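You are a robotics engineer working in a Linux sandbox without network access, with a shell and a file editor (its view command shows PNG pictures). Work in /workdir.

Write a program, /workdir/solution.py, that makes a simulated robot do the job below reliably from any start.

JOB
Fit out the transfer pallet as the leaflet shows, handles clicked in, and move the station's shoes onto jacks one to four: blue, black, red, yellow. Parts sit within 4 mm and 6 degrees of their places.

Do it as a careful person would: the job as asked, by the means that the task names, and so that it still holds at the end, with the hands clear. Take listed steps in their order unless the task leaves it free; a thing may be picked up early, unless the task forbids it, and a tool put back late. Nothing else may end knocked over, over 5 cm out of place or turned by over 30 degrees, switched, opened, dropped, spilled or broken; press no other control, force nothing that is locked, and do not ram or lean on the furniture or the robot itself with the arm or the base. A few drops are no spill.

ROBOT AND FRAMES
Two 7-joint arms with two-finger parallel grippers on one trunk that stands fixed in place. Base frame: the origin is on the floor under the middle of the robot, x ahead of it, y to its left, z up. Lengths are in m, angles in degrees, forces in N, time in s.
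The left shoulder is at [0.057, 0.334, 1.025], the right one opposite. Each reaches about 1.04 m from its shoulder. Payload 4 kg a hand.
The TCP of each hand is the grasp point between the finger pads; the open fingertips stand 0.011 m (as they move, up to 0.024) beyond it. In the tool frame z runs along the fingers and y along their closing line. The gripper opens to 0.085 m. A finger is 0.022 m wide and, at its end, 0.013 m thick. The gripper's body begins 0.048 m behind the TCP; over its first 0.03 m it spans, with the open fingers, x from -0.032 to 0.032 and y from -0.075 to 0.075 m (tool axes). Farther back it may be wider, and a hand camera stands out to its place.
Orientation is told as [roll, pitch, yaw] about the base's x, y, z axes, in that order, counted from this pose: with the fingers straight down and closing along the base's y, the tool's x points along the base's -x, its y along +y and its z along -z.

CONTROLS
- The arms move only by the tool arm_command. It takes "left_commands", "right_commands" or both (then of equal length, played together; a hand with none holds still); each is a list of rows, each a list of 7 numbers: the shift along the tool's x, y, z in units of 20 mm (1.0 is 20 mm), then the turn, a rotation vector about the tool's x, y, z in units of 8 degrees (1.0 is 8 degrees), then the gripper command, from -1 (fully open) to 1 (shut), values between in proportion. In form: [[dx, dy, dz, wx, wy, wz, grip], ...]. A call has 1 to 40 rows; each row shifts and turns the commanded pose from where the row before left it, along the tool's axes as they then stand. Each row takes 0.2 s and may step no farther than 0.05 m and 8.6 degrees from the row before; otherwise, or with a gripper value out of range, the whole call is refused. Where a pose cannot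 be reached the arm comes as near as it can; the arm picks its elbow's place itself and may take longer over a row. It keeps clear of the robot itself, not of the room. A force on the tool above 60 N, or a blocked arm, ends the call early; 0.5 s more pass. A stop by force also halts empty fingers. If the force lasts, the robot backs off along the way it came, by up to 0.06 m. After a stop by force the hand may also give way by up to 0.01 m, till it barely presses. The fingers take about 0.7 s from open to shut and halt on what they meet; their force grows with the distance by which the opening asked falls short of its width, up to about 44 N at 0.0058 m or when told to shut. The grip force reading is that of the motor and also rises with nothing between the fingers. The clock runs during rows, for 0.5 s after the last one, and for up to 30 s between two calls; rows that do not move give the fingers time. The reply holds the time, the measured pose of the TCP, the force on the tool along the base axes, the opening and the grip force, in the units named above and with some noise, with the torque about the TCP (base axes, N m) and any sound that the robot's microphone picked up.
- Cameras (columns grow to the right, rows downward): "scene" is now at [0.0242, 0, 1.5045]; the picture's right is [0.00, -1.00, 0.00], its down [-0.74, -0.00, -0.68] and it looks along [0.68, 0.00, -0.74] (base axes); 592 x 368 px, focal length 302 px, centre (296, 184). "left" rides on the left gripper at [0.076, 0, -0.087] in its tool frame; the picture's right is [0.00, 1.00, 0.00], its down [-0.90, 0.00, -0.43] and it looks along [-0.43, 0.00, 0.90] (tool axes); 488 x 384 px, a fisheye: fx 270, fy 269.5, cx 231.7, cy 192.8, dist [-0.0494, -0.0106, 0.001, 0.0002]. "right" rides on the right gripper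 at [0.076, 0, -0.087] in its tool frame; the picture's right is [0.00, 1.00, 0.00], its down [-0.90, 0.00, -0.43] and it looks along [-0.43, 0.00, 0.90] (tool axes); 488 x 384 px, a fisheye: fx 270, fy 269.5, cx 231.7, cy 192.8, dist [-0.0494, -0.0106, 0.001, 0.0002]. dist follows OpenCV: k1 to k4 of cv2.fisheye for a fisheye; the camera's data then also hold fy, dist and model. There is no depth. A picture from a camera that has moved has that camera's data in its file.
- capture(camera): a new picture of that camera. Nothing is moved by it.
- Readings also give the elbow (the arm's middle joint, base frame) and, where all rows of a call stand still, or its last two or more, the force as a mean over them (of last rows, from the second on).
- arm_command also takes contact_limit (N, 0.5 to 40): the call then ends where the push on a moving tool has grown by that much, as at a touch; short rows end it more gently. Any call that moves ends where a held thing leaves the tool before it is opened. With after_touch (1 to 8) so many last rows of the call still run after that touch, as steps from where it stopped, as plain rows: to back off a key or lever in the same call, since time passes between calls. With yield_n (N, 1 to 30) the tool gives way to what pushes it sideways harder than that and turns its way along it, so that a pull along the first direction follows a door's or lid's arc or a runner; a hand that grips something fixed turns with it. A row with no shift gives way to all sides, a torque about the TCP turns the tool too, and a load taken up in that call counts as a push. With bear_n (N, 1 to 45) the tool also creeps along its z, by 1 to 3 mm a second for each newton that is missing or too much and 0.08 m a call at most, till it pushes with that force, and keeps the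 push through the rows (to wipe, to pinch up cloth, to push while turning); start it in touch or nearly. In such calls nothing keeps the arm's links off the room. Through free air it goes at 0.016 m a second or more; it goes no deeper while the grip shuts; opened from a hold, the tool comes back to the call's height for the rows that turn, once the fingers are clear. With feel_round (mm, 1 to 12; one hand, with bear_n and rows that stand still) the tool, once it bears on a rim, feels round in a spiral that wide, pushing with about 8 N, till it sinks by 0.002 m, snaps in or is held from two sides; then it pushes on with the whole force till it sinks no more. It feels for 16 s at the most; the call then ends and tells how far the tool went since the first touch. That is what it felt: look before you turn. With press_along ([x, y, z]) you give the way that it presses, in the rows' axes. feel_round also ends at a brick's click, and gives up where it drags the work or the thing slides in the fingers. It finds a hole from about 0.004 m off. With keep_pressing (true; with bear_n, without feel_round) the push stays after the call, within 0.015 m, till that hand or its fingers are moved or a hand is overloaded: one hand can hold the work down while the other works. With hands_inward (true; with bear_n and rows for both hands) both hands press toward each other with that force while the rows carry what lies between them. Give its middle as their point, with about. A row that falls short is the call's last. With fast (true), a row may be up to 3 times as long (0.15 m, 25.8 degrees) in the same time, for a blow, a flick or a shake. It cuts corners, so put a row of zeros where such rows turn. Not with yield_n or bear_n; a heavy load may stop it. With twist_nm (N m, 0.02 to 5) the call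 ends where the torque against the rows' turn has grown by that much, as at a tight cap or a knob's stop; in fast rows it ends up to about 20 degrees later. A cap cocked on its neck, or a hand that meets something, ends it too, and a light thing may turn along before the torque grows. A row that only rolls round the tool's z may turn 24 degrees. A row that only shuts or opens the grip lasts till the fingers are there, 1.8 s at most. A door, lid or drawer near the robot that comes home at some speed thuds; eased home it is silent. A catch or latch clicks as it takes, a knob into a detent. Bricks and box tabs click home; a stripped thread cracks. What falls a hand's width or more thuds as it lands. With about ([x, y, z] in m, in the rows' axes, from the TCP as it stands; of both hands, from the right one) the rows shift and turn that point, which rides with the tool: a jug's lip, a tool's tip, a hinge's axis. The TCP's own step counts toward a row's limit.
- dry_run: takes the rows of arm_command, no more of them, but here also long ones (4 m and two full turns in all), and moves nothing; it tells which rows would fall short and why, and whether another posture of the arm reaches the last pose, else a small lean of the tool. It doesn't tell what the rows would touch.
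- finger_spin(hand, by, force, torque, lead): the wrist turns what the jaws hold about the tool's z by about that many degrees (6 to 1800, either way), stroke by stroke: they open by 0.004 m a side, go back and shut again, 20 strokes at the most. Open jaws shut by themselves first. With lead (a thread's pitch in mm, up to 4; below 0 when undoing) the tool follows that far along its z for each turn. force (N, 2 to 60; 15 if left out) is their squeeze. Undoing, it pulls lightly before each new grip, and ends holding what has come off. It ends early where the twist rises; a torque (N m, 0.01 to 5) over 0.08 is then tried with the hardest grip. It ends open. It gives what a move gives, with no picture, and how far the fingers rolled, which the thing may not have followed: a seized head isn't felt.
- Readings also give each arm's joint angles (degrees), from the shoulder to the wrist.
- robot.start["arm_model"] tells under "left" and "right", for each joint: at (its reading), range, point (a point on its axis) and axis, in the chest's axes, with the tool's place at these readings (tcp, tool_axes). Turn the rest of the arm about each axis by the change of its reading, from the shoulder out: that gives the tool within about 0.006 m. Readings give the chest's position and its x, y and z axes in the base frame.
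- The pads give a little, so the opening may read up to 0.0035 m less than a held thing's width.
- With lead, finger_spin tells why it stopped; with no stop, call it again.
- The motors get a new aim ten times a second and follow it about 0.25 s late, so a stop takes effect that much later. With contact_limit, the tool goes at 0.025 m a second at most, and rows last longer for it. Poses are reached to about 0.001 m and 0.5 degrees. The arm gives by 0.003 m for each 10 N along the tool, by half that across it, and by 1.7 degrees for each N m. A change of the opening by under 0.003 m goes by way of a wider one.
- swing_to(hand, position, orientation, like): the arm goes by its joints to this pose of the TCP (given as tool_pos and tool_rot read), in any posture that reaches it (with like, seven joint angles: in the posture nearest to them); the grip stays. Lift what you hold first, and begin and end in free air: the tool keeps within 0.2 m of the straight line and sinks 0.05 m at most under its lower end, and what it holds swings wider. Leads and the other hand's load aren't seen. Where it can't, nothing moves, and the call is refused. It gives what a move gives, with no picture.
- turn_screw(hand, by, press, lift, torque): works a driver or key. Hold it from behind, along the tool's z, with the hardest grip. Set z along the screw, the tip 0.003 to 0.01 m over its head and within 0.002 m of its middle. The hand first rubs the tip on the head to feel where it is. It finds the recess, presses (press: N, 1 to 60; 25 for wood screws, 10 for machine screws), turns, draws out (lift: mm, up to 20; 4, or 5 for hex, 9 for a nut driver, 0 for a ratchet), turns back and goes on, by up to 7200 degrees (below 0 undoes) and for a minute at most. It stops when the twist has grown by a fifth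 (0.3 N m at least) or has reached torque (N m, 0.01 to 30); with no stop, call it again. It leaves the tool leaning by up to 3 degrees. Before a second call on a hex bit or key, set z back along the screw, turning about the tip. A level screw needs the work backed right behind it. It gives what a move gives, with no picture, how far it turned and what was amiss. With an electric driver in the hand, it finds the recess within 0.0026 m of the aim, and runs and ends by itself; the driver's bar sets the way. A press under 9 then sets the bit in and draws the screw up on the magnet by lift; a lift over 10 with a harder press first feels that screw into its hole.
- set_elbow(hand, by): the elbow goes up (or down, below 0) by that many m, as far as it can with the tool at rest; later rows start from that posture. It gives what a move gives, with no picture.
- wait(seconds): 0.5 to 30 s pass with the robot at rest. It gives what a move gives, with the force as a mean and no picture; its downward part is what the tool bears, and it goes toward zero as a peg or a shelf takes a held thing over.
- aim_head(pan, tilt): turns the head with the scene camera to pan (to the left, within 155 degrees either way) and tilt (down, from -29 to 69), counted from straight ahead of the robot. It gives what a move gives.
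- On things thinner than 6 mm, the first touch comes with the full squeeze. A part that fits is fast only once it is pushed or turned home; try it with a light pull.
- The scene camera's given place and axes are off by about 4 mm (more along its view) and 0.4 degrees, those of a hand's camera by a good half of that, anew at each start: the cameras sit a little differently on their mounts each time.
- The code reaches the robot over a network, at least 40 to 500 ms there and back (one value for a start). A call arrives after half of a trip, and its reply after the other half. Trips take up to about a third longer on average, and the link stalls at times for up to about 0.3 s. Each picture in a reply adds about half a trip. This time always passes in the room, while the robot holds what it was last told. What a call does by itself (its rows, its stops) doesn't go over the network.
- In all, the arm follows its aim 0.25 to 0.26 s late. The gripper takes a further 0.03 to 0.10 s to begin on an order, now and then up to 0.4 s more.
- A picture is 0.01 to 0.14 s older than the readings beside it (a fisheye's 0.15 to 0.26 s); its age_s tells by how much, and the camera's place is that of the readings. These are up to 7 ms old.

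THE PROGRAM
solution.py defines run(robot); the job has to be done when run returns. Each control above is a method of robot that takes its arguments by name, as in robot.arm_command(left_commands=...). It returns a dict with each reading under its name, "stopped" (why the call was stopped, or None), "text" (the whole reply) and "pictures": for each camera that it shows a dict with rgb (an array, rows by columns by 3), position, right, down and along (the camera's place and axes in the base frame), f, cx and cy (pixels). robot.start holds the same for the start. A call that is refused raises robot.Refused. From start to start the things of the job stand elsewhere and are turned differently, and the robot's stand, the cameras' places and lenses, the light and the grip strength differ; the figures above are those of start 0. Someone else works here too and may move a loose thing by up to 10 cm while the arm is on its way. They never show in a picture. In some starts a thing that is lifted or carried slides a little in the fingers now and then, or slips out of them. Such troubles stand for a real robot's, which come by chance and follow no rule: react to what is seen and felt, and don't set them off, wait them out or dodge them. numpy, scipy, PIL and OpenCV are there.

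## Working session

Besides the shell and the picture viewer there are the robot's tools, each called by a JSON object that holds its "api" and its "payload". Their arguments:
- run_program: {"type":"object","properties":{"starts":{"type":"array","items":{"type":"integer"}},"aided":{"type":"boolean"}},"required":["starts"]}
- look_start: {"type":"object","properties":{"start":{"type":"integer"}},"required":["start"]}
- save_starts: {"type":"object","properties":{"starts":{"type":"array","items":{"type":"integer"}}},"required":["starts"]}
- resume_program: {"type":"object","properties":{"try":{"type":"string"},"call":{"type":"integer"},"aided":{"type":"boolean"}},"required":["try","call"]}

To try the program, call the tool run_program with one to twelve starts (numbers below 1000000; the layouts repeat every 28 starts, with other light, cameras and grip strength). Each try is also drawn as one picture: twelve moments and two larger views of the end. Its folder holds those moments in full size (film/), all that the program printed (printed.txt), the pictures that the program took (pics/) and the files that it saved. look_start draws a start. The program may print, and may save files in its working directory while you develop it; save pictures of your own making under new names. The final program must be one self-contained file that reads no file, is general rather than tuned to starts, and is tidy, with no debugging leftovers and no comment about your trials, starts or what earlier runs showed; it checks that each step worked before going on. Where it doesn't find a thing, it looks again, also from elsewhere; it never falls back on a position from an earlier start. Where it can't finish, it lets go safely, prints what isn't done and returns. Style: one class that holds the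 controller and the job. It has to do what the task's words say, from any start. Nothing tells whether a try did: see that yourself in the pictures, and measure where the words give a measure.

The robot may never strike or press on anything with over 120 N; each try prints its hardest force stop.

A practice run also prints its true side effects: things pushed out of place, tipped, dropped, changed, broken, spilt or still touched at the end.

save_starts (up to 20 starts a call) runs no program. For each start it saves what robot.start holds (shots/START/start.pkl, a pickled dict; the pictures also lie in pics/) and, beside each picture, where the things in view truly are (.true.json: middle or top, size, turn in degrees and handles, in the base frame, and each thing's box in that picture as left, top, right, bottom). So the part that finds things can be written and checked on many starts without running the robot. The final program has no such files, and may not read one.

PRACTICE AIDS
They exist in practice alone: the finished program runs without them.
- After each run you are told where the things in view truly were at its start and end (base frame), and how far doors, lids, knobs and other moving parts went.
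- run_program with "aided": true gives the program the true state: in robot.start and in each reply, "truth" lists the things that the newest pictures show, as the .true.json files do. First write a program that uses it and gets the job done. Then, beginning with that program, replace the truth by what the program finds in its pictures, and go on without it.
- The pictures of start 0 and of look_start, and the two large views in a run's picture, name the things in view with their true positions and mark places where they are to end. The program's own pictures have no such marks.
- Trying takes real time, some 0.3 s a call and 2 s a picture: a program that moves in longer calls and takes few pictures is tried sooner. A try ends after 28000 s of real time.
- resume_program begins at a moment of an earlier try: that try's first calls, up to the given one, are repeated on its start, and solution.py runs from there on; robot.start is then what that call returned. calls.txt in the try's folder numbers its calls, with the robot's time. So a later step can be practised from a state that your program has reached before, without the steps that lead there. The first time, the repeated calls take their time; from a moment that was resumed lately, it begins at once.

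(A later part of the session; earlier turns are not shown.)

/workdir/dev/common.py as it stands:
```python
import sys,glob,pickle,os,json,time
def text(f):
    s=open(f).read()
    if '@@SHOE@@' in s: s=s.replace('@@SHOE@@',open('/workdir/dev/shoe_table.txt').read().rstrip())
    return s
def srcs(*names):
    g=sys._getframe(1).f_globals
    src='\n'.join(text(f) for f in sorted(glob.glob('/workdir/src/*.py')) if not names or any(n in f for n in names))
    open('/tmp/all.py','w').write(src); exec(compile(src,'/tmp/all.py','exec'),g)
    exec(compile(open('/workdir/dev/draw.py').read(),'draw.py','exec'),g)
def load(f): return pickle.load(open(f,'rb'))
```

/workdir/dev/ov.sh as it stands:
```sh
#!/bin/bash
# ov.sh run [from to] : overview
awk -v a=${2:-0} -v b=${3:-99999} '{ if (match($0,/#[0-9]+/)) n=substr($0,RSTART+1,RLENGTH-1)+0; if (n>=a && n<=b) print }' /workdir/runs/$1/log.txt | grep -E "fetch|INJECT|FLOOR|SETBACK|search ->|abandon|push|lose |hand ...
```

View /workdir/runs/028_start231/film.png

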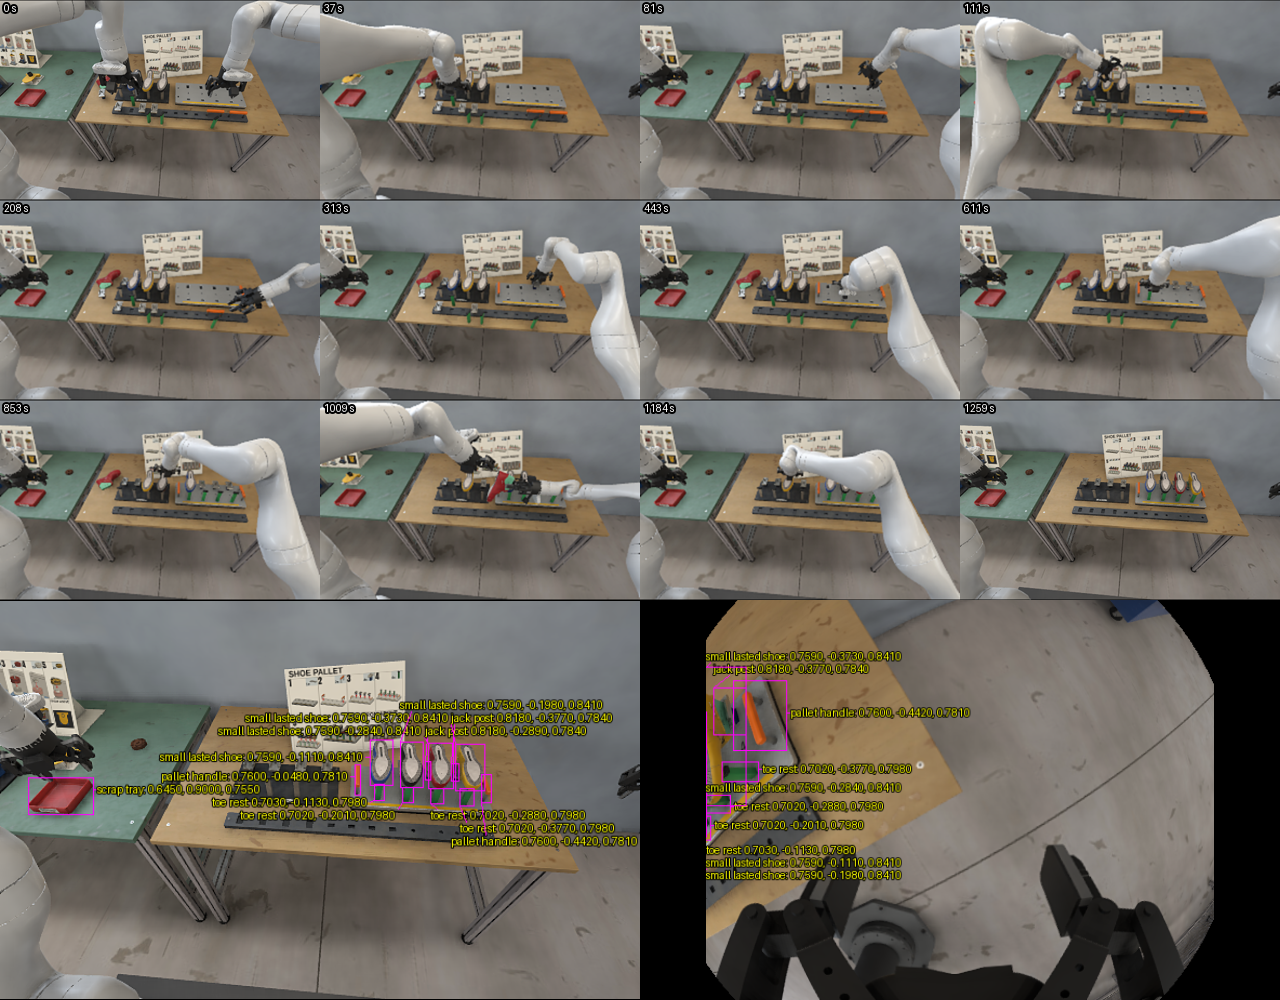

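```bash
cd /workdir; grep -n -B14 -A12 "arm has met" runs/028_start229/log.txt | cut -c1-230; grep -n -A3 "insert -> True" runs/028_start231/log.txt | tail -22 | cut -c1-200
```

```text
94-  SETBACK something near the post has moved
95-#170 t386 search rest
96-    refit pallet None [2.4 -0.2 -1.7][0 0 -0.2]
97-#185 search -> | [527 -6 739][150 0 0] (19s)
98-#185 t409 fetch post [594 110 743][0 0 0] cost 0.6 right at [3 0 37] z [0.3 0 -1] y [0 -1 0] w 35 o 60 tilt 15 az 0 str 0.1
99-    track post pic 189 m0.90 l0.97 c1.0 base [-0.8 -0.3 1.2][0 0 0.1] T[-0.1 -0.2 -0.5] y-90 t0
100-    follow post pic 193 m0.76 l0.83 c0.9 base [-0.5 0.2 -1][0 0 -0.2] T[-0.6 0 -1.5] y-90 t0
101-    follow post pic 197 m0.69 l0.75 c0.9 base [0.1 -0.5 -0.2][0 0 0.2] T[-0.5 -0.5 -1.7] y-90 t0
102-    #197 attach -> grip force 20.7 width 35.5 bar 0.55 
103-    #199 t435 lose post [593 110 773][0 0 0]
104-  SETBACK the post has left the right hand
105-#199 t435 search post
106-      #200 arm_command ! stopped in row 1 (right hand): the held thing left the tool; the commanded pose is now the measured one
107-      #200 right n25 STOP [588.1 111.4 836.4] F[0.6 -0.8 1.4] w0.1 
108:  SETBACK the right arm has met something
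109-#201 t438 search post
110-    refit pallet None [-1.5 0.4 1.6][0 0 0]
111-#231 search -> | [595 109 743][0 0 0] (65s)
112-#231 t486 fetch post [595 109 743][0 0 0] cost 2.1 right at [5 0 30] z [0.3 0 -1] y [0 -1 0] w 35 o 60 tilt 15 az 0 str 0.1
113-    track post pic 235 m0.88 l0.95 c1.0 base [-1.4 0.7 0.1][0 0 0.1] T[-0.7 0.3 -1.6] y-90 t0
114-    follow post pic 239 m0.75 l0.81 c0.9 base [0.9 0.1 0.5][0 0 -0.1] T[0.2 0.4 -1.1] y-90 t0
115-    follow post pic 243 m0.70 l0.74 c0.9 base [-0.3 -1 0][0 0 0.2] T[-0.1 0.4 -1.1] y-90 t1
116-    #243 attach -> grip force 20.4 width 35.3 bar 0.54 
117-    follow post pic 246 m0.68 l0.73 c0.9 pads [0 0 0.1][0 0.2 0] 
118-    #246 sight_load -> hold vs grip [-0.2 0.5 0.5][-0.2 -0.1 -0.1] T[0.2 -1.2 -1] y-90 t1 
119-#246 t529 deliver post
120-  #246 t529 set_down cost 2.4 pallet [818 -426 750][0 0 0] tilt 15 az 1 str 0.2
205-#349 t840 fetch black [818 53 785][0 0 0] cost 1.2 right at [-25 0 56] z [0.5 0.1 -0.9] y [0.1 -1 -0.1] w 44 o 68 tilt 31 az 16 str 0.1
206-    track black pic 354 m0.74 l0.88 c0.9 base [-0.8 -1 0][0 0 -0.3] T[-0.5 -1.5 -0.6] y180 t0
--
218:    #371 insert -> True [0.1 -0.7 -2.2][0 0.1 0] (7s)
219-    track black pic 375 m0.81 l0.88 c0.9 pads [0 -0.1 0][0 0 -0.1] 
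220-#375 t896 fetch red [771 447 752][130 4 78] cost 22.5 left at [-98 -1 65] z [-0.5 -0.9 0] y [0 0 -1] w 42 o 68 tilt 36 az -32 str 0.5
221-    track red pic 380 m0.83 l0.95 c1.0 base [-1.1 -1.4 2.1][-3.6 -2 -1] T[-0.3 -1.6 4.2] y-51 t78
--
262:    #464 insert -> True [-1.2 -1.9 1.3][0.3 0.4 -0.2] (6s)
263-    track red pic 468 m0.74 l0.89 c0.8 pads [0 -1.3 0][0 0 1.1] 
264-#468 t1116 fetch red [817 54 785][1 0 0] cost 1.2 right at [-25 0 56] z [0.5 0.1 -0.9] y [0.1 -1 -0.1] w 44 o 68 tilt 31 az 17 str 0.1
265-    track red pic 473 m0.79 l0.89 c0.8 base [-0.4 -1.5 0][0 0 -0.8] T[-0.6 -1.2 0] y-180 t0
--
277:    #490 insert -> True [-1.3 2.6 0.3][0 0.1 0] (8s)
278-    track red pic 494 m0.79 l0.84 c0.9 pads [0.1 2.5 0][0 0 -2.5] 
279-#494 t1174 fetch yellow [818 140 785][0 0 0] cost 2.7 right at [-16 -1 63] z [0.6 0.1 -0.8] y [0.1 -1 -0.1] w 42 o 68 tilt 41 az 12 str 0.3
280-    track yellow pic 498 m0.78 l0.87 c0.8 base [-0.7 -0.3 0][0 0 0.2] T[-0.3 -1 -0.6] y180 t0
--
292:    #515 insert -> True [0.3 0.6 -2.4][0.3 0.1 0] (8s)
293-    track yellow pic 519 m0.80 l0.85 c0.8 pads [0.1 1.7 0][0 0 -1.5] 
294-#519 t1224 check 
295-    refit pallet None [0.9 0.1 0][0 0 -0.1]
```

```bash
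cd /workdir; for s in 222 229 230 225; do echo == $s; dev/ov.sh 028_start$s 0 2000 140 | grep -v "set_down c0\.[0-9] pallet\|fetch \(rest\|post\|handle\) \[[-0-9 ]*\]\(\[[-0-9]* 0 0\]\)\? c[01]\." ; done
```

```text
== 222
#83 fetch handle [592 -355 744][-90 0 0] c7.6 left at [-24 0 56] w 14 o 40 tilt 45 az -90 s0.4
#99 set_down c4.1 pallet [760 -147 750] tilt 45 az 0 s0.3
#113 press handle
#120 press -> True (9s)
#195 fetch post [629 343 740][-148 0 0] c4.5 right at [2 0 49] w 35 o 60 tilt 45 az 32 s0.9
#210 set_down c2.5 pallet [817 -213 750][180 0 0] tilt 45 az -0 s2.0
SETBACK the rest has slid in the fingers
#361 fetch blue [818 128 785] c3.0 right at [-16 -1 63] w 42 o 68 tilt 40 az 3 s0.5
SETBACK the blue has slid in the fingers
#402 fetch black [818 -47 785] c1.1 right at [-28 -1 62] w 43 o 68 tilt 30 az 3 s0.0
#435 fetch red [805 323 762][34 -25 0] c2.3 right at [-26 -1 56] w 43 o 68 tilt 45 az 36 s0.9
#448 lose red [816 323 874][31 -34 -1]
SETBACK the red has left the right hand
#463 search -> | [874 345 753][-12 4 78] (56s)
#463 fetch red [874 345 753][-12 4 78] c10.8 left at [-91 -7 67] w 39 o 64 tilt 28 az -34 s0.1
#480 lose red [829 212 863][-28 5 75]
SETBACK the red has left the left hand
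#495 search -> | [815 361 751][-56 5 78] (60s)
#495 fetch red [815 361 751][-56 5 78] c13.9 left at [-90 -6 67] w 39 o 64 tilt 36 az -72 s0.3
#510 hand_over c8.5 at [-15 -1 47] w 43 o 69
#520 hand_over c9.1 at [-15 0 56] w 43 o 69
#531 hand_over c8.2 at [-15 0 56] w 43 o 69
#560 set_down c1.1 pallet [818 -390 799] tilt 21 az 22 s0.0
#570 fetch yellow [818 41 785] c1.1 right at [-25 0 56] w 44 o 68 tilt 31 az 15 s0.1
#596 lose blue [818 -213 799]
#611 search -> | [818 -214 799] (19s)
VERDICT han 1/0/0 han 1/0/0 pos 88/0/0! pos 0/0/0 pos 0/1/0 pos 0/0/0 res 1/0/0 res 1/0/0 res 0/0/0 res 0/0/0 blu 2/0/0 bla 1/1/0 red 1/1/0 
END calls 625 1442 real 1951 cpu 319
== 229
#80 fetch handle [594 -305 743][-90 0 0] c5.9 left at [-9 0 41] w 14 o 40 tilt 45 az -90 s0.3
#96 set_down c4.2 pallet [760 -97 749] tilt 45 az -0 s0.3
#110 press handle
#117 press -> True (11s)
#169 lose rest [528 -6 739][173 0 0]
SETBACK something near the post has moved
#185 search -> | [527 -6 739][150 0 0] (19s)
#199 lose post [593 110 773]
SETBACK the post has left the right hand
SETBACK the right arm has met something
#231 search -> | [595 109 743] (65s)
#231 fetch post [595 109 743] c2.1 right at [5 0 30] w 35 o 60 tilt 15 az 0 s0.1
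#246 set_down c2.4 pallet [818 -426 750] tilt 15 az 1 s0.2
#255 fetch post [627 328 739][-75 0 0] c6.3 left at [-5 0 38] w 35 o 60 tilt 30 az 105 s0.7
#271 set_down c5.4 None [640 -160 739][90 0 0] tilt 30 az -91 s0.3
#394 fetch blue [819 178 783] c9.3 right at [-90 2 71] w 66 o 76 tilt 40 az -0 s0.5
#409 set_down c2.3 pallet [819 -162 797] tilt 45 az -1 s2.0
#411 lose blue [815 120 887][1 5 0]
SETBACK the blue has left the right hand
#427 lose yellow [817 90 783]
#427 search -> blue yellow|  (327s)
#458 search -> | [753 239 763][43 16 46] (111s)
#458 fetch blue [753 239 763][43 16 46] c91.1 left at [-132 13 68] w 33 o 60 tilt 59 az -89 s0.0
#458 push blue [-87 50 0] c3.1 at [768 166 847] left tilt 15 az 30 s0.4
#465 lose blue [692 274 763][43 16 46]
#480 search -> | [754 240 762][43 15 46] (27s)
#480 fetch blue [754 240 762][43 15 46] c91.3 left at [-132 13 68] w 33 o 60 tilt 58 az -88 s0.0
#480 push blue [-87 50 0] c4.0 at [769 167 846] left tilt 15 az 30 s0.4
#486 lose blue [693 275 762][43 15 46]
#501 search -> | [754 240 763][43 15 45] (28s)
#501 fetch blue [754 240 763][43 15 45] c91.1 left at [-132 13 68] w 33 o 60 tilt 58 az -88 s0.0
#501 push blue [-100 0 0] c4.9 at [766 173 850] left tilt 5 az -30 s0.9
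#507 lose blue [684 240 763][43 15 45]
#522 search -> | [754 239 763][43 14 45] (21s)
#522 fetch blue [754 239 763][43 14 45] c91.1 left at [-132 13 68] w 33 o 60 tilt 58 az -87 s0.0
#522 push blue [-97 26 0] c4.0 at [764 166 849] left tilt 15 az 30 s0.4
#528 lose blue [686 257 763][43 14 45]
#543 search -> | [754 240 762][43 15 45] (30s)
#543 fetch blue [754 240 762][43 15 45] c91.3 left at [-132 13 68] w 33 o 60 tilt 58 az -88 s0.0
#543 push blue [-100 0 0] c5.0 at [766 173 849] left tilt 5 az -30 s0.9
#549 lose blue [684 240 762][43 15 45]
#564 search -> | [754 239 763][43 14 45] (24s)
#564 fetch blue [754 239 763][43 14 45] c90.9 left at [-132 13 68] w 33 o 60 tilt 58 az -87 s0.0
#591 hand_over c6.2 at [-17 -1 62] w 42 o 68
#601 hand_over c5.9 at [-25 -1 56] w 43 o 69
SETBACK the blue has slid in the fingers
#652 set_down c3.6 pallet [819 -164 798] tilt 13 az 15 s0.4
#670 hand_over c14.7 at [-86 2 65] w 66 o 85
#679 hand_over c12.7 at [-80 2 59] w 66 o 85
#719 set_down c2.6 pallet [819 -164 798] tilt 69 az -3 s0.9
#731 fetch black [817 8 783][0 0 3] c1.2 right at [-13 -1 56] w 43 o 68 tilt 30 az 9 s0.1
#761 fetch red [774 322 763][-136 5 88] c16.6 left at [-95 5 66] w 40 o 64 tilt 15 az 49 s0.3
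#779 lose red [646 180 894][172 0 97]
SETBACK the red has left the left hand
#794 search -> | [934 228 748][3 -8 1] (21s)
#794 fetch red [934 228 748][3 -8 1] c5.6 left at [-25 -1 56] w 43 o 68 tilt 39 az 7 s0.2
#809 set_down c5.1 station [817 3 785] tilt 30 az 3 s0.1
#822 fetch red [818 4 785] c1.1 right at [-25 0 56] w 44 o 68 tilt 31 az 15 s0.0
#848 fetch yellow [818 91 786][3 0 3] c1.2 right at [-25 0 56] w 44 o 68 tilt 32 az 23 s0.1
VERDICT han 1/0/0 han 1/0/0 pos 0/0/0 pos 0/0/0 pos 0/0/0 pos 1/0/0 res 1/0/0 res 1/0/1 res 0/0/0 res 1/0/0 blu 1/0/0 bla 1/0/0 red 2/2/0 ye
END calls 892 1982 real 2675 cpu 723
== 230
#83 fetch black [818 54 785] c5.0 left at [-28 -1 62] w 43 o 68 tilt 30 az 3 s0.1
#99 set_down c4.1 station [817 318 786] tilt 30 az 3 s0.2
#137 fetch post [638 397 741][-64 0 0] c2.5 left at [-2 0 49] w 35 o 60 tilt 45 az -64 s0.1
#153 set_down c1.2 pallet [817 -113 751] tilt 45 az -0 s0.6
#210 fetch post [543 314 741][-66 0 0] c5.4 left at [-5 0 38] w 35 o 60 tilt 30 az 114 s0.1
#226 set_down c5.1 None [640 -100 741][90 0 0] tilt 30 az -90 s0.4
#380 fetch blue [818 230 785] c3.7 left at [-16 -1 63] w 42 o 68 tilt 40 az 3 s0.9
#396 set_down c1.0 pallet [818 -112 800] tilt 39 az 2 s0.8
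#406 fetch black [817 317 786] c5.3 left at [-25 0 56] w 44 o 68 tilt 31 az 15 s0.1
#421 set_down c4.4 station [817 53 786] tilt 31 az 15 s0.1
#423 lose black [816 192 888]
SETBACK the black has left the left hand
#438 lose red [839 408 766][13 -31 0]
#438 search -> | [801 275 757][-36 11 -1] (60s)
#438 fetch black [801 275 757][-36 11 -1] c5.1 left at [-25 -1 56] w 43 o 68 tilt 19 az -33 s0.1
#453 set_down c4.7 station [817 53 786] tilt 30 az 5 s0.1
#464 fetch black [817 54 787] c1.2 right at [-25 0 56] w 44 o 68 tilt 31 az 16 s0.1
#491 fetch red [841 410 765][13 -31 0] c13.7 left at [-24 -2 48] w 42 o 68 tilt 11 az 6 s0.2
#507 hand_over c12.4 at [-83 2 57] w 66 o 85
#509 lose red [821 357 880][25 -29 -8]
SETBACK the red has left the left hand
#524 search -> | [861 445 751][-13 3 77] (64s)
#524 fetch red [861 445 751][-13 3 77] c10.8 left at [-91 -7 67] w 39 o 64 tilt 30 az -37 s0.1
#539 hand_over c6.5 at [-15 0 56] w 43 o 69
#541 lose red [836 384 851][-12 6 68]
SETBACK the red has left the left hand
#556 search -> | [846 448 751][-37 5 79] (38s)
#556 fetch red [846 448 751][-37 5 79] c13.3 left at [-91 -7 67] w 39 o 64 tilt 27 az -59 s0.4
#584 hand_over c7.5 at [-29 -2 62] w 43 o 69
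#612 set_down c1.3 pallet [818 -289 800] tilt 10 az 6 s0.3
SETBACK the red has slid in the fingers
#635 hand_over c14.7 at [-32 0 14] w 27 o 53
#665 hand_over c6.9 at [-25 0 56] w 44 o 70
#693 set_down c1.6 pallet [818 -289 800] tilt 31 az 15 s0.1
#704 fetch yellow [818 141 785] c2.8 right at [-16 -1 63] w 42 o 68 tilt 41 az 12 s0.4
#719 set_down c1.0 pallet [817 -377 800] tilt 40 az 11 s0.8
VERDICT han 1/0/0 han 1/0/0 pos 0/0/0 pos 0/1/0 pos 0/0/0 pos 0/0/0 res 0/1/0 res 0/1/0 res 1/0/0 res 0/0/0 blu 2/0/0 bla 1/0/0 red 1/1/0 ye
END calls 745 1534 real 2108 cpu 379
== 225
#54 fetch handle [594 -380 743][90 0 0] c2.5 right at [17 0 36] w 14 o 24 tilt 15 az -90 s0.5
#80 fetch handle [593 -256 743][90 0 0] c7.7 right at [-20 0 51] w 14 o 40 tilt 45 az 90 s0.7
#94 set_down c4.7 pallet [760 -48 749] tilt 45 az -1 s1.4
#152 fetch post [550 410 739][146 0 0] c6.1 left at [0 -5 27] w 67 o 85 tilt 15 az 56 s0.4
#167 set_down c5.1 None [640 -100 739][90 0 0] tilt 15 az -0 s0.1
#199 fetch post [669 436 739][178 0 0] c5.7 left at [0 0 29] w 35 o 60 tilt 0 az 102 s0.0
#215 set_down c5.7 None [640 420 739][135 0 0] tilt 1 az -136 s0.1
#223 fetch post [640 420 739][135 0 0] c2.5 left at [2 0 49] w 35 o 60 tilt 45 az -45 s0.3
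#238 set_down c1.1 pallet [817 -114 750][-180 0 0] tilt 45 az 0 s0.7
#342 fetch blue [818 228 784] c3.4 left at [-16 -1 63] w 42 o 68 tilt 40 az 4 s0.9
#360 lose blue [788 181 892][-13 1 3]
SETBACK the blue has left the left hand
#375 search -> | [806 221 798][-10 -2 35] (27s)
#375 fetch yellow [817 140 787][3 0 3] c28.4 left at [-31 -2 68] w 43 o 68 tilt 22 az 31 s0.2
#390 hand_over c22.4 at [-95 -1 67] w 38 o 64
#418 set_down c11.7 None [687 -478 750][0 5 78] tilt 18 az -34 s0.5
SETBACK the yellow has slid in the fingers
#434 set_down c12.7 None [687 -478 750][0 5 78] tilt 22 az -21 s0.9
#443 fetch blue [806 221 798][-10 -2 35] c4.9 right at [-25 -1 56] w 43 o 68 tilt 47 az 35 s1.0
SETBACK the blue has shifted
#447 fetch blue [804 226 802][-4 -10 42] c86.1 left at [-45 -4 65] w 49 o 76 tilt 16 az 46 s0.1
#447 push blue [-97 -26 0] c1.2 at [840 224 822] left tilt 25 az -30 s0.0
#454 lose blue [737 208 802][-4 -10 42]
#469 search -> | [795 234 799][-19 -15 86] (41s)
#469 fetch blue [795 234 799][-19 -15 86] c92.1 left at [-136 -1 71] w 39 o 64 tilt 51 az -59 s0.7
#469 push blue [-20 -35 0] c4.3 at [773 265 792] left tilt 5 az -30 s0.5
#475 lose blue [781 210 799][-19 -15 86]
#490 search -> | [775 208 761][-30 5 78] (27s)
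#490 fetch blue [775 208 761][-30 5 78] c12.9 left at [-94 -1 67] w 38 o 52 tilt 28 az -52 s0.2
#528 hand_over c5.7 at [-25 -1 56] w 43 o 69
#556 set_down c2.9 pallet [818 -113 799] tilt 30 az 4 s0.0
#566 fetch black [818 53 784] c1.2 right at [-25 0 56] w 44 o 68 tilt 31 az 15 s0.1
#591 fetch red [780 449 759][76 -24 1] c6.2 left at [-24 -1 48] w 43 o 68 tilt 44 az 79 s0.7
#607 set_down c4.6 station [816 52 785] tilt 19 az 6 s0.5
#627 fetch red [817 52 785] c1.2 right at [-25 0 56] w 44 o 68 tilt 31 az 15 s0.1
#653 fetch yellow [687 -478 750][0 5 78] c15.7 right at [-90 -15 66] w 39 o 64 tilt 19 az -37 s0.6
#668 hand_over c12.9 at [-17 -1 62] w 42 o 68
#696 set_down c4.7 station [817 52 785] tilt 20 az 4 s0.7
#715 fetch yellow [818 52 785] c1.1 right at [-25 0 56] w 44 o 68 tilt 31 az 15 s0.1
VERDICT han 1/0/0 han 1/0/0 pos 0/0/0 pos 88/0/0! pos 0/0/0 pos 0/0/0 res 1/0/0 res 0/0/0 res 0/0/0 res 0/0/1 blu 1/0/0 bla 1/1/0 red 1/1/0 
END calls 757 1739 real 2106 cpu 389
```

```bash
cd /workdir; ls; ls src dev | head -150; wc -l src/*.py solution.py; cat dev/build.py
```

```text
dev
pics
runs
shots
solution.py
src
start0
view
dev:
build.py
common.py
draw.py
e1.py
e2.py
e3.py
e4.py
ed.py
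fitshoe.py
fitshoe2.py
fitshoe3.py
g0.py
g1.py
geo.py
hull.py
hullviews.pkl
lib0.py
mount0_left.pkl
mount0_right.pkl
ov.sh
regr.py
replay.py
s1.py
sh.sh
shoe0.py
shoe_table.txt
shoe_table0.txt
show.py
src_016
src_018
src_020
src_022
src_023
src_025
t1.py
t10.py
t11.py
t12.py
t13.py
t14.py
t15.py
t16.py
t17.py
t18.py
t19.py
t2.py
t20.py
t21.py
t22.py
t23.py
t24.py
t25.py
t26.py
t27.py
t28.py
t29.py
t3.py
t30.py
t31.py
t32.py
t33.py
t34.py
t35.py
t36.py
t37.py
t38.py
t39.py
t4.py
t40.py
t41.py
t42.py
t43.py
t44.py
t45.py
t46.py
t47.py
t5.py
t50.py
t51.py
t52.py
t53.py
t54.py
t55.py
t56.py
t57.py
t58.py
t59.py
t6.py
t60.py
t61.py
t62.py
t63.py
t64.py
t65.py
t66.py
t67.py
t68.py
t7.py
t8.py
t9.py
tr.py
trace.py
world1.pkl
world11.pkl
world14.pkl
world2.pkl
world3.pkl
world8.pkl
worlds.py
x1.py
x2.py
x3.py
x4.py
x5.py

src:
10_geometry.py
20_models.py
30_vision.py
35_find.py
40_arm.py
45_grips.py
50_job.py
55_job.py
   203 src/10_geometry.py
   143 src/20_models.py
   291 src/30_vision.py
   163 src/35_find.py
   110 src/40_arm.py
   165 src/45_grips.py
   376 src/50_job.py
   683 src/55_job.py
  2423 solution.py
  4557 total
"""build.py            final file
build.py trace [resume=runs/X/stateNNNN.z] [stop=N]"""
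import sys,glob,base64; sys.path.insert(0,'/workdir/dev')
from common import text
src='\n'.join(text(f) for f in sorted(glob.glob('/workdir/src/*.py')))
for a in sys.argv[1:]:
    if a.startswith('resume='): src=src.replace('RESUME = None','RESUME = %r'%base64.b64encode(open(a[7:],'rb').read()).decode())
    elif a.startswith('states='):
        import cv2,os
        S=[(cv2.resize(cv2.imread(os.path.dirname(f)+'/pics/000_scene.png')[...,::-1],(12,8),interpolation=cv2.INTER_AREA).tolist(),int(os.path.dirname(f).split('start')[1]),base64.b64encode(open(f,'rb').read()).decode())
           for k in a[7:].split(',') for f in [sorted(glob.glob('/workdir/runs/%s/state*.z'%k))[0]]]
        src=src.replace('STATES = None','STATES = %r'%S)
    elif a.startswith('drop='): src=src.replace('DROP = 0','DROP = '+a[5:])
    elif a.startswith('stop='): src=src.replace('STOP_AFTER = None','STOP_AFTER = '+a[5:])
    else: src+='\n'+text('/workdir/dev/%s.py'%a)
compile(src,'solution.py','exec')
open('/workdir/solution.py','w').write(src)
```

```bash
cd /workdir; cat src/50_job.py
```

```text
# ---------------------------------------------------------------- the job

PLACES = [(name, pose(np.multiply(point, MM))) for name, point in (
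    *(('handle', (0, y, -SOCKET_DEPTH)) for y in (HANDLE_Y, -HANDLE_Y)),
    *(('post', (POST_X, y, -SOCKET_DEPTH)) for y in BAYS),
    *(('rest', (REST_X, y, -SOCKET_DEPTH)) for y in BAYS),
    *((colour, (POST_X, y, PLATE_TOP - SOCKET_DEPTH)) for colour, y in zip(SHOE_ORDER, BAYS)))]
JACKS = [pose(np.multiply((POST_X, y, PLATE_TOP - STATION_SINK), MM)) for y in BAYS]
FIXTURES = {'station': (STATION_HEIGHT, -0.1, 0.1), 'rack': (RACK_HEIGHT, -0.26, -0.1),
            'leaflet': (0, 0.1, 0.34)}      # height of the origin (mm), range of x from the pallet's (m)
STANCES = {'post': [np.eye(3)], 'rest': [np.eye(3)], 'handle': [turn('x', 88), turn('x', -88)],
           'shoe': [turn('YX', 5, 78), turn('YX', 5, -78), turn('x', 180)]}     # how parts can be left on the bench
FARTHEST = 0.84         # m ahead; parts that lie farther out are hard to reach
HALF_TURN = pose(rotation=turn('z', 180))
MOST_MOVES, MOST_SEARCHES, MOST_PRESSES, MOST_SETBACKS = 14, 4, 2, 30


def kind_of(name):
    return 'shoe' if name in SHOE_ORDER else name


def seats(name, frame):
    """The poses in which a part fills a place."""
    return [frame] if name in SHOE_ORDER else [frame, frame @ HALF_TURN]


def sits(part, frame, distance=0.004, degrees=6):
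    """Whether a part's middle and axes are those of a place."""
    middle = pose(part.shape.middle)
    return part.frame is not None and alike(np.array(seats(part.name, frame)) @ middle, part.frame @ middle, distance, degrees).any()


def missing(part, seen, bar=STILL):
    """Whether a part matches too poorly to be there; each false alarm about it lowers the bar."""
    return seen.match < bar - 0.1 * part.alarms


def cheapest(plans):
    return min(plans, key=lambda plan: plan.cost, default=SimpleNamespace(cost=np.inf))


class Job:
    """The controller and the job. A step that goes wrong raises RuntimeError; the next step starts from what is then known."""

    def __init__(self, robot):
        self.robot, self.reply = robot, robot.start
        self.aim = {hand: self.measured(hand) for hand in HANDS}
        self.opening = dict.fromkeys(HANDS, WIDEST)
        self.gains = {camera: np.ones(3, np.float32) for camera in (*HANDS, 'scene')}
        self.mounts = {camera: pose() for camera in self.gains}
        self.fixtures, self.bench, self.inland = {}, BENCH_HEIGHT, None
        self.parts = [SimpleNamespace(name=name, kind=kind_of(name), shape=shape_of(name), frame=None, last=None, hunch=None, hand=None,
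                                      grip=None, hold=None, seeming=None, bar=0.0, unsure=False, width=0.0, clicked=False, errand=None,
                                      moves=0, misses=0, slips=0, presses=0, pushes=0, searches=0, alarms=0, shunned=[]) for name, _ in PLACES]
        self.phantoms = []
        self.pictures, self.setbacks, self.chance = 0, 0, np.random.default_rng(0)

    def run(self):
        checked = False
        for _ in range(200):
            try:
                if self.inland is None:
                    self.survey()
                elif self.step():
                    checked = False
                elif checked:
                    break
                else:
                    self.check()
                    checked = True
            except (RuntimeError, self.robot.Refused) as setback:
                print('Setback:', setback)
                self.setbacks += 1
                if self.setbacks > (3 if self.inland is None else MOST_SETBACKS):
                    break
        self.finish()

    def step(self):
        """Does the next thing that there is to do; False if there is none."""
        held = [part for part in self.parts if part.hand]
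        lost = [part for part in self.parts if part.frame is None and part.searches < MOST_SEARCHES]
        unclicked = [part for part, (name, place) in product(self.parts, PLACES) if part.name == name == 'handle' and not part.clicked
                     and part.presses < MOST_PRESSES and sits(part, self.on_pallet(place), 0.009, 8)]
        if held:
            self.deliver(held[0])
        elif lost:
            self.search(lost[0])
        elif unclicked:
            self.press(unclicked[0])
        elif pairs := self.next_pairs():
            self.fetch(*self.choose(pairs))
        else:
            return False
        return True

    def finish(self):
        for hand in HANDS:
            try:
                if part := self.load(hand):
                    self.abandon(part)
                self.travel(hand, home(hand))
            except (RuntimeError, self.robot.Refused) as setback:
                print('Setback:', setback)
        undone = [f'{name} at {frame[1, 3] / MM:.0f} mm from the middle' for name, frame in PLACES
                  if self.inland is None or not self.filler(name, frame)]
        print('Not done: ' + '; '.join(undone) if undone else 'The pallet is fitted out.')

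    # ------------------------------------------------------------ what goes where

    def on_pallet(self, frame):
        return self.fixtures['pallet'].frame @ frame

    def filler(self, name, place):
        """The part that fills a place on the pallet."""
        return next((part for part in self.parts if part.name == name and not part.hand
                     and sits(part, self.on_pallet(place), 0.003 if name in SHOE_ORDER else 0.004)
                     and (name != 'handle' or part.clicked or part.presses >= MOST_PRESSES)), None)

    def is_placed(self, part):
        return any(self.filler(name, place) is part for name, place in PLACES if name == part.name)

    def loose_parts(self):
        return [part for part in self.parts if part.frame is not None and not self.is_placed(part)]

    def strayed(self, part):
        """Whether a part lies or stands on the pallet."""
        return (np.abs(carry(inverse(self.on_pallet(pose())) @ part.frame, part.shape.middle)[:2]) < (0.1, 0.22)).all()

    def next_pairs(self):
        """Parts and places of the leaflet's first step that is not done, paired from left to right."""
        for name in dict.fromkeys(name for name, _ in PLACES):
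            places = [place for own, place in PLACES if own == name and not self.filler(own, place)]
            parts = [part for part in self.loose_parts() if part.name == name and (part.moves < MOST_MOVES or part.hand)]
            if name in SHOE_ORDER:
                places = [place for place in places if all(self.filler(own, under) for own, under in PLACES
                                                           if own in ('post', 'rest') and under[1, 3] == place[1, 3])]
            if parts and places:
                return list(zip(sorted(parts, key=lambda part: -(part.last if part.hand else part.frame)[1, 3]), places))
        return []

    def goals(self, part, place):
        depth = (18 if part.kind == 'shoe' else SOCKET_DEPTH) * MM
        return [SimpleNamespace(frame=self.on_pallet(seat), local=seat, base='pallet', depth=depth) for seat in seats(part.name, place)]

    def covering(self, part, seat):
        """Loose parts that a part would meet on its way down into a pose."""
        column = cKDTree(np.concatenate([carry(shifted(seat, UP * up), part.shape.skin) for up in (0, 0.02, 0.04)]))
        return [other for other in self.loose_parts() if other is not part
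                and column.query(carry(other.frame, other.shape.skin), distance_upper_bound=0.01)[0].min() < 0.004]

    def in_the_way(self, part, place):
        """Loose parts that lie where this one is to go, or else shoes that leave the hands no room there."""
        seat = self.on_pallet(place)
        loose = self.covering(part, seat)
        shoes = [other for other in self.parts if other.kind == 'shoe' != part.kind and self.is_placed(other) and abs(other.frame[1, 3] - seat[1, 3]) < 0.1]
        return loose or (shoes if shoes and np.isinf(self.leaving(part, self.goals(part, place), self.obstacles(part))).all() else [])

    def choose(self, pairs):
        """The part to fetch next and its plan: one of this step or, if none can go, one that keeps them from going."""
        plans = []
        for part, place in [pair for pair in pairs if self.strayed(pair[0])] or pairs:
            part = next((other for other in self.in_the_way(part, place) if other.name == part.name and other.moves < MOST_MOVES), part)
            plans.append(cheapest([] if self.in_the_way(part, place) else [self.plan(part, self.goals(part, place))]))
            plans[-1].part, plans[-1].place = part, place
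            if plans[-1].cost < DETOUR:
                break
        best = cheapest(plans)
        part, place = best.part, best.place
        if best.cost > 3 * DETOUR:
            spots = np.array([part.frame[:3, 3], self.on_pallet(place)[:3, 3]])
            blocking = self.in_the_way(part, place)
            near = [other for other in self.loose_parts() if other is not part and np.linalg.norm(other.frame[:3, 3] - spots, axis=1).min() < 0.16]
            for other in blocking or sorted(near, key=lambda other: other.frame[2, 2]):
                worth = DETOUR * (3 if other.frame[2, 2] > 0.9999 else 1.5)
                if other.moves < MOST_MOVES and (blocking or self.plan(part, self.goals(part, place), other).cost < best.cost - worth):
                    aside = self.plan(other, [], clear_of=spots)
                    if blocking or aside.cost < max(best.cost, LAST_RESORT):
                        other.errand = ([], spots)
                        return other, aside
        part.errand = (self.goals(part, place), None)
        return part, best

    # ------------------------------------------------------------ planning

    def things(self, *without):
        return [thing for thing in (*self.fixtures.values(), *self.parts)
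                if thing.frame is not None and not any(thing is other for other in without)]

    def obstacles(self, *without):
        points = np.concatenate([carry(thing.frame, thing.shape.skin) for thing in self.things(*without)])
        return points[points[:, 2] > self.bench + MM].astype(np.float32)

    def whim(self, size=None):
        """Random costs that grow with the setbacks since the last success, so that what fails is not simply repeated."""
        return self.chance.uniform(0, np.clip(1.5 * (self.setbacks - 1), 0, 6), size)

    def prices(self, part, catalog):
        """What each grip costs in each hand; those that have failed cost more."""
        prices = catalog.costs + self.whim((2, len(catalog.costs)))
        for hand, frame, price in part.shunned:
            prices[HANDS.index(hand)] += price * alike(catalog.frames, frame)
        return prices

    def leaving(self, part, goals, obstacles):
        """What it costs each hand to leave a part at a goal with each grip."""
        return np.min([rate(grips_of(part.kind), goal.frame, obstacles, self.bench, release=True)[0] for goal in goals], axis=0)

    def meeting_spots(self, part):
        """A part in all attitudes between the arms."""
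        return pose((self.fixtures['pallet'].frame[0, 3] - 0.11, 0, self.bench + 0.16), ATTITUDES) @ pose(-part.shape.middle)

    def plan(self, part, goals, ignored=None, clear_of=None):
        """The cheapest first leg of a part's way to a goal: there at once, to a place to take it up anew, or to the other hand.
        Failing all that, any grip that lifts it."""
        obstacles, catalog = self.obstacles(part, ignored), grips_of(part.kind)
        prices, spots = self.prices(part, catalog), self.meeting_spots(part)
        if part.hand:
            actual = inverse(part.hold)
            grips = SimpleNamespace(frames=(part.grip if alike(actual, part.grip, 0.004, 4) else actual)[None], widths=np.array([part.width]), margin=0.001)
            costs, openings = np.where(np.array(HANDS) == part.hand, 0, np.inf)[:, None], [0.0]
        else:
            grips = catalog
            costs, openings = rate(catalog, part.frame, obstacles, self.bench)
            costs += prices

        def grip(chosen, k, opening):
            return SimpleNamespace(frame=chosen.frames[k], width=chosen.widths[k], opening=opening)

        def tipping(frames):        # a part that has swung in the fingers swings on when it is tipped
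            swung = ramp(apart(actual, part.grip)[1], 8, 25) if part.hand else 0
            return swung * np.degrees(np.arccos((frames[..., 2, :3] @ part.frame[2, :3]).clip(-1, 1))) / 5

        def carried(target, afterwards):
            there, releases = rate(grips, target.frame, obstacles, self.bench, np.isfinite(costs), True)
            side, k = np.unravel_index((costs + there).argmin(), costs.shape)
            return SimpleNamespace(cost=(costs + there)[side, k] + tipping(target.frame) + afterwards + self.whim(), hand=HANDS[side],
                                   grip=grip(grips, k, openings[k]), target=target, release=releases[k], taking=None)

        best = cheapest([carried(goal, 0) for goal in goals])
        if best.cost > DETOUR + 1 and np.isfinite(costs).any():
            finishing = self.leaving(part, goals, obstacles) if goals else 0 * prices
            onward = prices + (finishing if goals else np.inf)
            parks = [(park, prices + rate(catalog, park.frame, obstacles, self.bench)[0]) for park in self.parks(part, obstacles, clear_of)]
            for further in (False, True):
                for side, hand in enumerate(HANDS if further else ()):
                    handy = np.min([prices + 2, *(there for _, there in parks)], axis=0)
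                    for cost, k, _, _ in meetings(hand, spots, 0, catalog, handy[side], catalog, onward[1 - side]):
                        finishing[side, k] = min(finishing[side, k], cost)
                    onward = np.minimum(onward, prices + finishing)
                for park, there in parks:
                    afterwards = DETOUR + park.price + min((there + finishing).min(), LAST_RESORT + 10 * abs(park.frame[1, 3]))
                    best, onward = cheapest([best, carried(park, afterwards)]), np.minimum(onward, there + afterwards)
                for side, hand in enumerate(HANDS):
                    if costs[side].min() + HAND_OVER + onward[1 - side].min() < best.cost:
                        for cost, k, taken, spot in meetings(hand, spots, tipping(spots), grips, costs[side], catalog, onward[1 - side]):
                            taking = grip(catalog, taken, min(catalog.widths[taken] + SLACKS[0][0], WIDEST))
                            best = cheapest([best, SimpleNamespace(cost=costs[side, k] + cost + self.whim(), hand=hand,
                                                                   grip=grip(grips, k, openings[k]), target=spot, taking=taking)])
                if best.cost < 5 * DETOUR or not goals:
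                    break
        if best.cost > LAST_RESORT and not part.hand:
            rough = grips_of(part.kind, True)
            costs, openings = rate(rough, part.frame, obstacles, self.bench)
            costs += self.prices(part, rough)
            side, k = np.unravel_index(costs.argmin(), costs.shape)
            best = cheapest([best, SimpleNamespace(cost=costs[side, k] + 2 * LAST_RESORT, hand=HANDS[side], grip=grip(rough, k, openings[k]))])
        return best

    def parks(self, part, obstacles, clear_of):
        """Where a part can wait: a shoe on a free jack of the station, any part on a free spot of the bench, or where it was."""
        def nuisance(points):
            return 0 if clear_of is None else 20 * ramp(np.linalg.norm((points[..., None, :] - clear_of)[..., :2], axis=-1).min(axis=-1), 0.2, 0.08)

        tree = cKDTree(obstacles)
        resting = part.last if part.hand else part.frame
        returning = part.hand and resting[2, 2] > 0.9999 and clear_of is None
        parks = [SimpleNamespace(frame=resting, base=None, depth=0.018, price=LAST_RESORT)] if returning else []
        for jack in JACKS if part.kind == 'shoe' else ():
            frame = self.fixtures['station'].frame @ jack
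            there, here = (nuisance(carry(spot, part.shape.middle)) for spot in (frame, resting))
            if (part.hand or not sits(part, frame)) and not self.covering(part, frame) and (clear_of is None or there < max(here - 2, 1)):
                parks.append(SimpleNamespace(frame=frame, local=jack, base='station', depth=0.018, price=0.4 * there))
        if part.kind in ('shoe', 'handle') and resting[2, 2] > 0.9 and (clear_of is None or parks):
            return parks
        stance = max(STANCES[part.kind], key=lambda rotation: rotation[2] @ resting[2, :3])
        spots = PLAN[::2, ::4][self.inland[::2, ::4] > 0.04] + UP * self.bench
        prices = 2 * ramp(self.inland[plan_cells(spots)], 0.13, 0.04) + 2 * ramp(tree.query(spots + UP * 0.09, distance_upper_bound=0.1)[0], 0.1, 0.03)
        prices += nuisance(spots)
        ranks = prices + 4 * np.abs(spots[:, 1]) + 8 * ramp(spots[:, 0], 0.65, 1.0)
        outline, chosen = part.shape.probes - part.shape.middle, []
        for k in np.argsort(ranks)[:1500]:
            if len(chosen) < 4 and all(np.linalg.norm(spots[k] - spot) > 0.06 for spot in chosen):
                turns = turn('z', np.arange(0, 180, 45) * (2 if part.kind == 'shoe' else 1)) @ stance
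                frames = pose(spots[k] - UP * ((part.shape.vertices - part.shape.middle) @ stance[2]).min(), turns)
                free = tree.query(carry(frames, outline), distance_upper_bound=0.02)[0].min(axis=1) > 0.012
                price = prices[k] + (0 if part.kind in ('post', 'rest') else DETOUR)
                parks += [SimpleNamespace(frame=frame @ pose(-part.shape.middle), base=None, depth=0.0, price=price) for frame in frames[free]]
                chosen += [spots[k]] * bool(free.any())
        return parks

    def way_up(self, part):
        """Poses that lift a part: along its axis if it stands, else in four legs that are bent till neither it nor the hand catches on anything."""
        tool, body, points = self.aim[part.hand], self.body(part.hand), carry(part.frame, part.shape.probes)
        obstacles, middle, floor = self.obstacles(part), points.mean(axis=0), carry(tool, body)[:, 2].min()
        obstacles = obstacles[(np.linalg.norm((obstacles - middle)[:, :2], axis=1) < 0.2) & (obstacles[:, 2] > floor - 0.003)]
        close = obstacles[np.linalg.norm((obstacles - middle)[:, :2], axis=1) < part.shape.radius + 0.04]
        legs = np.c_[np.outer((0.01, 0.03, 0.035, 0.035), UP), np.zeros((4, 3))]

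        def lifted(bends):
            steps = (np.arange(1, 25)[:, None] / 6 - np.arange(4)).clip(0, 1) @ (legs + bends)
            return pose(middle + steps[:, :3], spin(steps[:, 3:])) @ pose(-middle) @ tool

        def snags(tools):
            depths = np.r_[intrusion(part.shape, tools @ part.hold, close), floor - carry(tools[:12], body)[..., 2].min(axis=1)]
            return (depths / 0.003 - 0.3).clip(0).sum() + ramp(room(tools, [part.width] * len(tools), obstacles), 0.002, 0).sum()

        def cost(bends):
            tools = lifted(bends)
            return snags(tools) + 0.3 * np.isinf(strain(part.hand, tools)).sum() + ((bends / leeway(30, 30, 30, 25, 25, 25)) ** 2).sum()

        bends, standing = np.zeros((4, 6)), part.frame[2, 2] > 0.93
        if standing or snags(lifted(bends)) < 2:
            return [shifted(tool, 0.03 * (part.frame[:3, 2] if standing else UP))]
        for scale in np.geomspace(1, 0.15, 25):
            changes = self.chance.normal(size=(24, 4, 6)) * scale * leeway(20, 20, 0, 12, 12, 15) * (self.chance.random((24, 4, 6)) < 0.25)
            bends = min([bends, *(bends + changes)], key=cost)
        return lifted(bends)[5::6]

    def way_out(self, part):
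        """The best push along the start of a free slide that takes a part to where it can be gripped, or at least has more room."""
        points, obstacles = carry(part.frame, part.shape.probes), self.obstacles(part)
        ways = turn('z', range(0, 360, 15))[:, None, :, 0] * np.arange(0, 0.305, 0.01)[:, None]
        walls = cKDTree(obstacles[obstacles[:, 2] > points[:, 2].min() + 0.004])
        gaps = walls.query(points + ways[:, :, None], distance_upper_bound=0.03)[0].clip(0, 0.03)
        rubbing, inland = (gaps < 0.004).sum(axis=2), self.inland[plan_cells(points.mean(axis=0) + ways)]
        free = np.minimum.accumulate((rubbing < rubbing[0, 0] + 8) & (inland >= min(inland[0, 0], 0.07)), axis=1)
        ways, gaps = (values[:, 3::3][free[:, 3::3]] for values in (ways, gaps.mean(axis=2)))
        catalog, lengths = grips_of(part.kind), np.linalg.norm(ways, axis=1)
        outward = (ways[:, 0] - max(FARTHEST - points[:, 0].mean(), 0)).clip(0)
        costs, pushes = 25 * lengths + 100 * outward - 200 * gaps + self.whim(len(ways)) + self.chance.uniform(0, part.pushes, len(ways)), []
        gripping = {k: min((rate(catalog, shifted(part.frame, ways[k]), obstacles, self.bench)[0] + catalog.costs).min(), 15) for k in np.argsort(costs)[:50]}
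        for k in sorted(gripping, key=lambda k: costs[k] + gripping[k]):
            if len(pushes) < 6 and all(unit(ways[k]) @ unit(push.way) < 0.9 for push in pushes):
                push = self.pushing(part, ways[k] * min(1, 0.09 / lengths[k]))
                push.cost, push.frees = push.cost + costs[k] + gripping[k], gripping[k] < 15
                pushes.append(push)
        return cheapest(pushes)

    def pushing(self, part, way):
        """Where the shut fingertips best stand to push a part along a level way: low, and in line with its middle."""
        points, facing = carry(part.frame, part.shape.skin), part.shape.skin_normals @ part.frame[:3, :3].T @ unit(way)
        aside = np.abs(np.cross(points - points.mean(axis=0), unit(way))[:, 2]) / part.shape.radius
        behind = np.flatnonzero((facing < -0.4) & (aside < 0.6))
        behind = behind[thinned(points[behind], 20)]
        tips = points[behind] - 0.022 * unit(way) - 0.006 * UP
        tips[:, 2] = tips[:, 2].clip(self.bench + 0.005)
        best = self.poking(part, tips, 6 * aside[behind] + 2 * (1 + facing[behind]) + 20 * (tips[:, 2] - points[:, 2].min()), way)
        best.way = way + 0.01 * unit(way)
        return best

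    def poking(self, part, points, prices, way):
        """The best hand and pose to bring the shut fingertips to one of some points and on along a way."""
        rotations = pointing(*np.meshgrid((5, 15, 25, 35, 45), range(-90, 91, 30), range(-135, 136, 45))).reshape(-1, 3, 3)
        tools = backed(pose(points[:, None], rotations), fingertip(0)).reshape(-1, 4, 4)
        costs = np.repeat(prices, len(rotations)) + 5 * (1 + tools[:, 2, 2]) + self.whim(len(tools))
        costs = costs + [np.maximum(strain(hand, tools), strain(hand, shifted(tools, way))) for hand in HANDS]
        obstacles, best = self.obstacles(part), cheapest([])
        obstacles = obstacles[np.linalg.norm(obstacles - part.frame[:3, 3], axis=1) < 0.4]
        own, stops = carry(part.frame, part.shape.skin), np.linspace((0, 0, 0), way, 1 + int(np.linalg.norm(way) / 0.02))
        for side, k in zip(*np.unravel_index(np.argsort(costs, axis=None)[:4000], costs.shape)):
            if costs[side, k] >= best.cost:
                break
            if room(tools[k, None], [0], own)[0] > 0.002 and (gap := room(shifted(tools[k], stops), np.zeros(len(stops)), obstacles).min()):
                best = cheapest([best, SimpleNamespace(cost=costs[side, k] + 4 * ramp(gap, 0.012, 0) ** 2, hand=HANDS[side], tool=tools[k])])
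        return best
```

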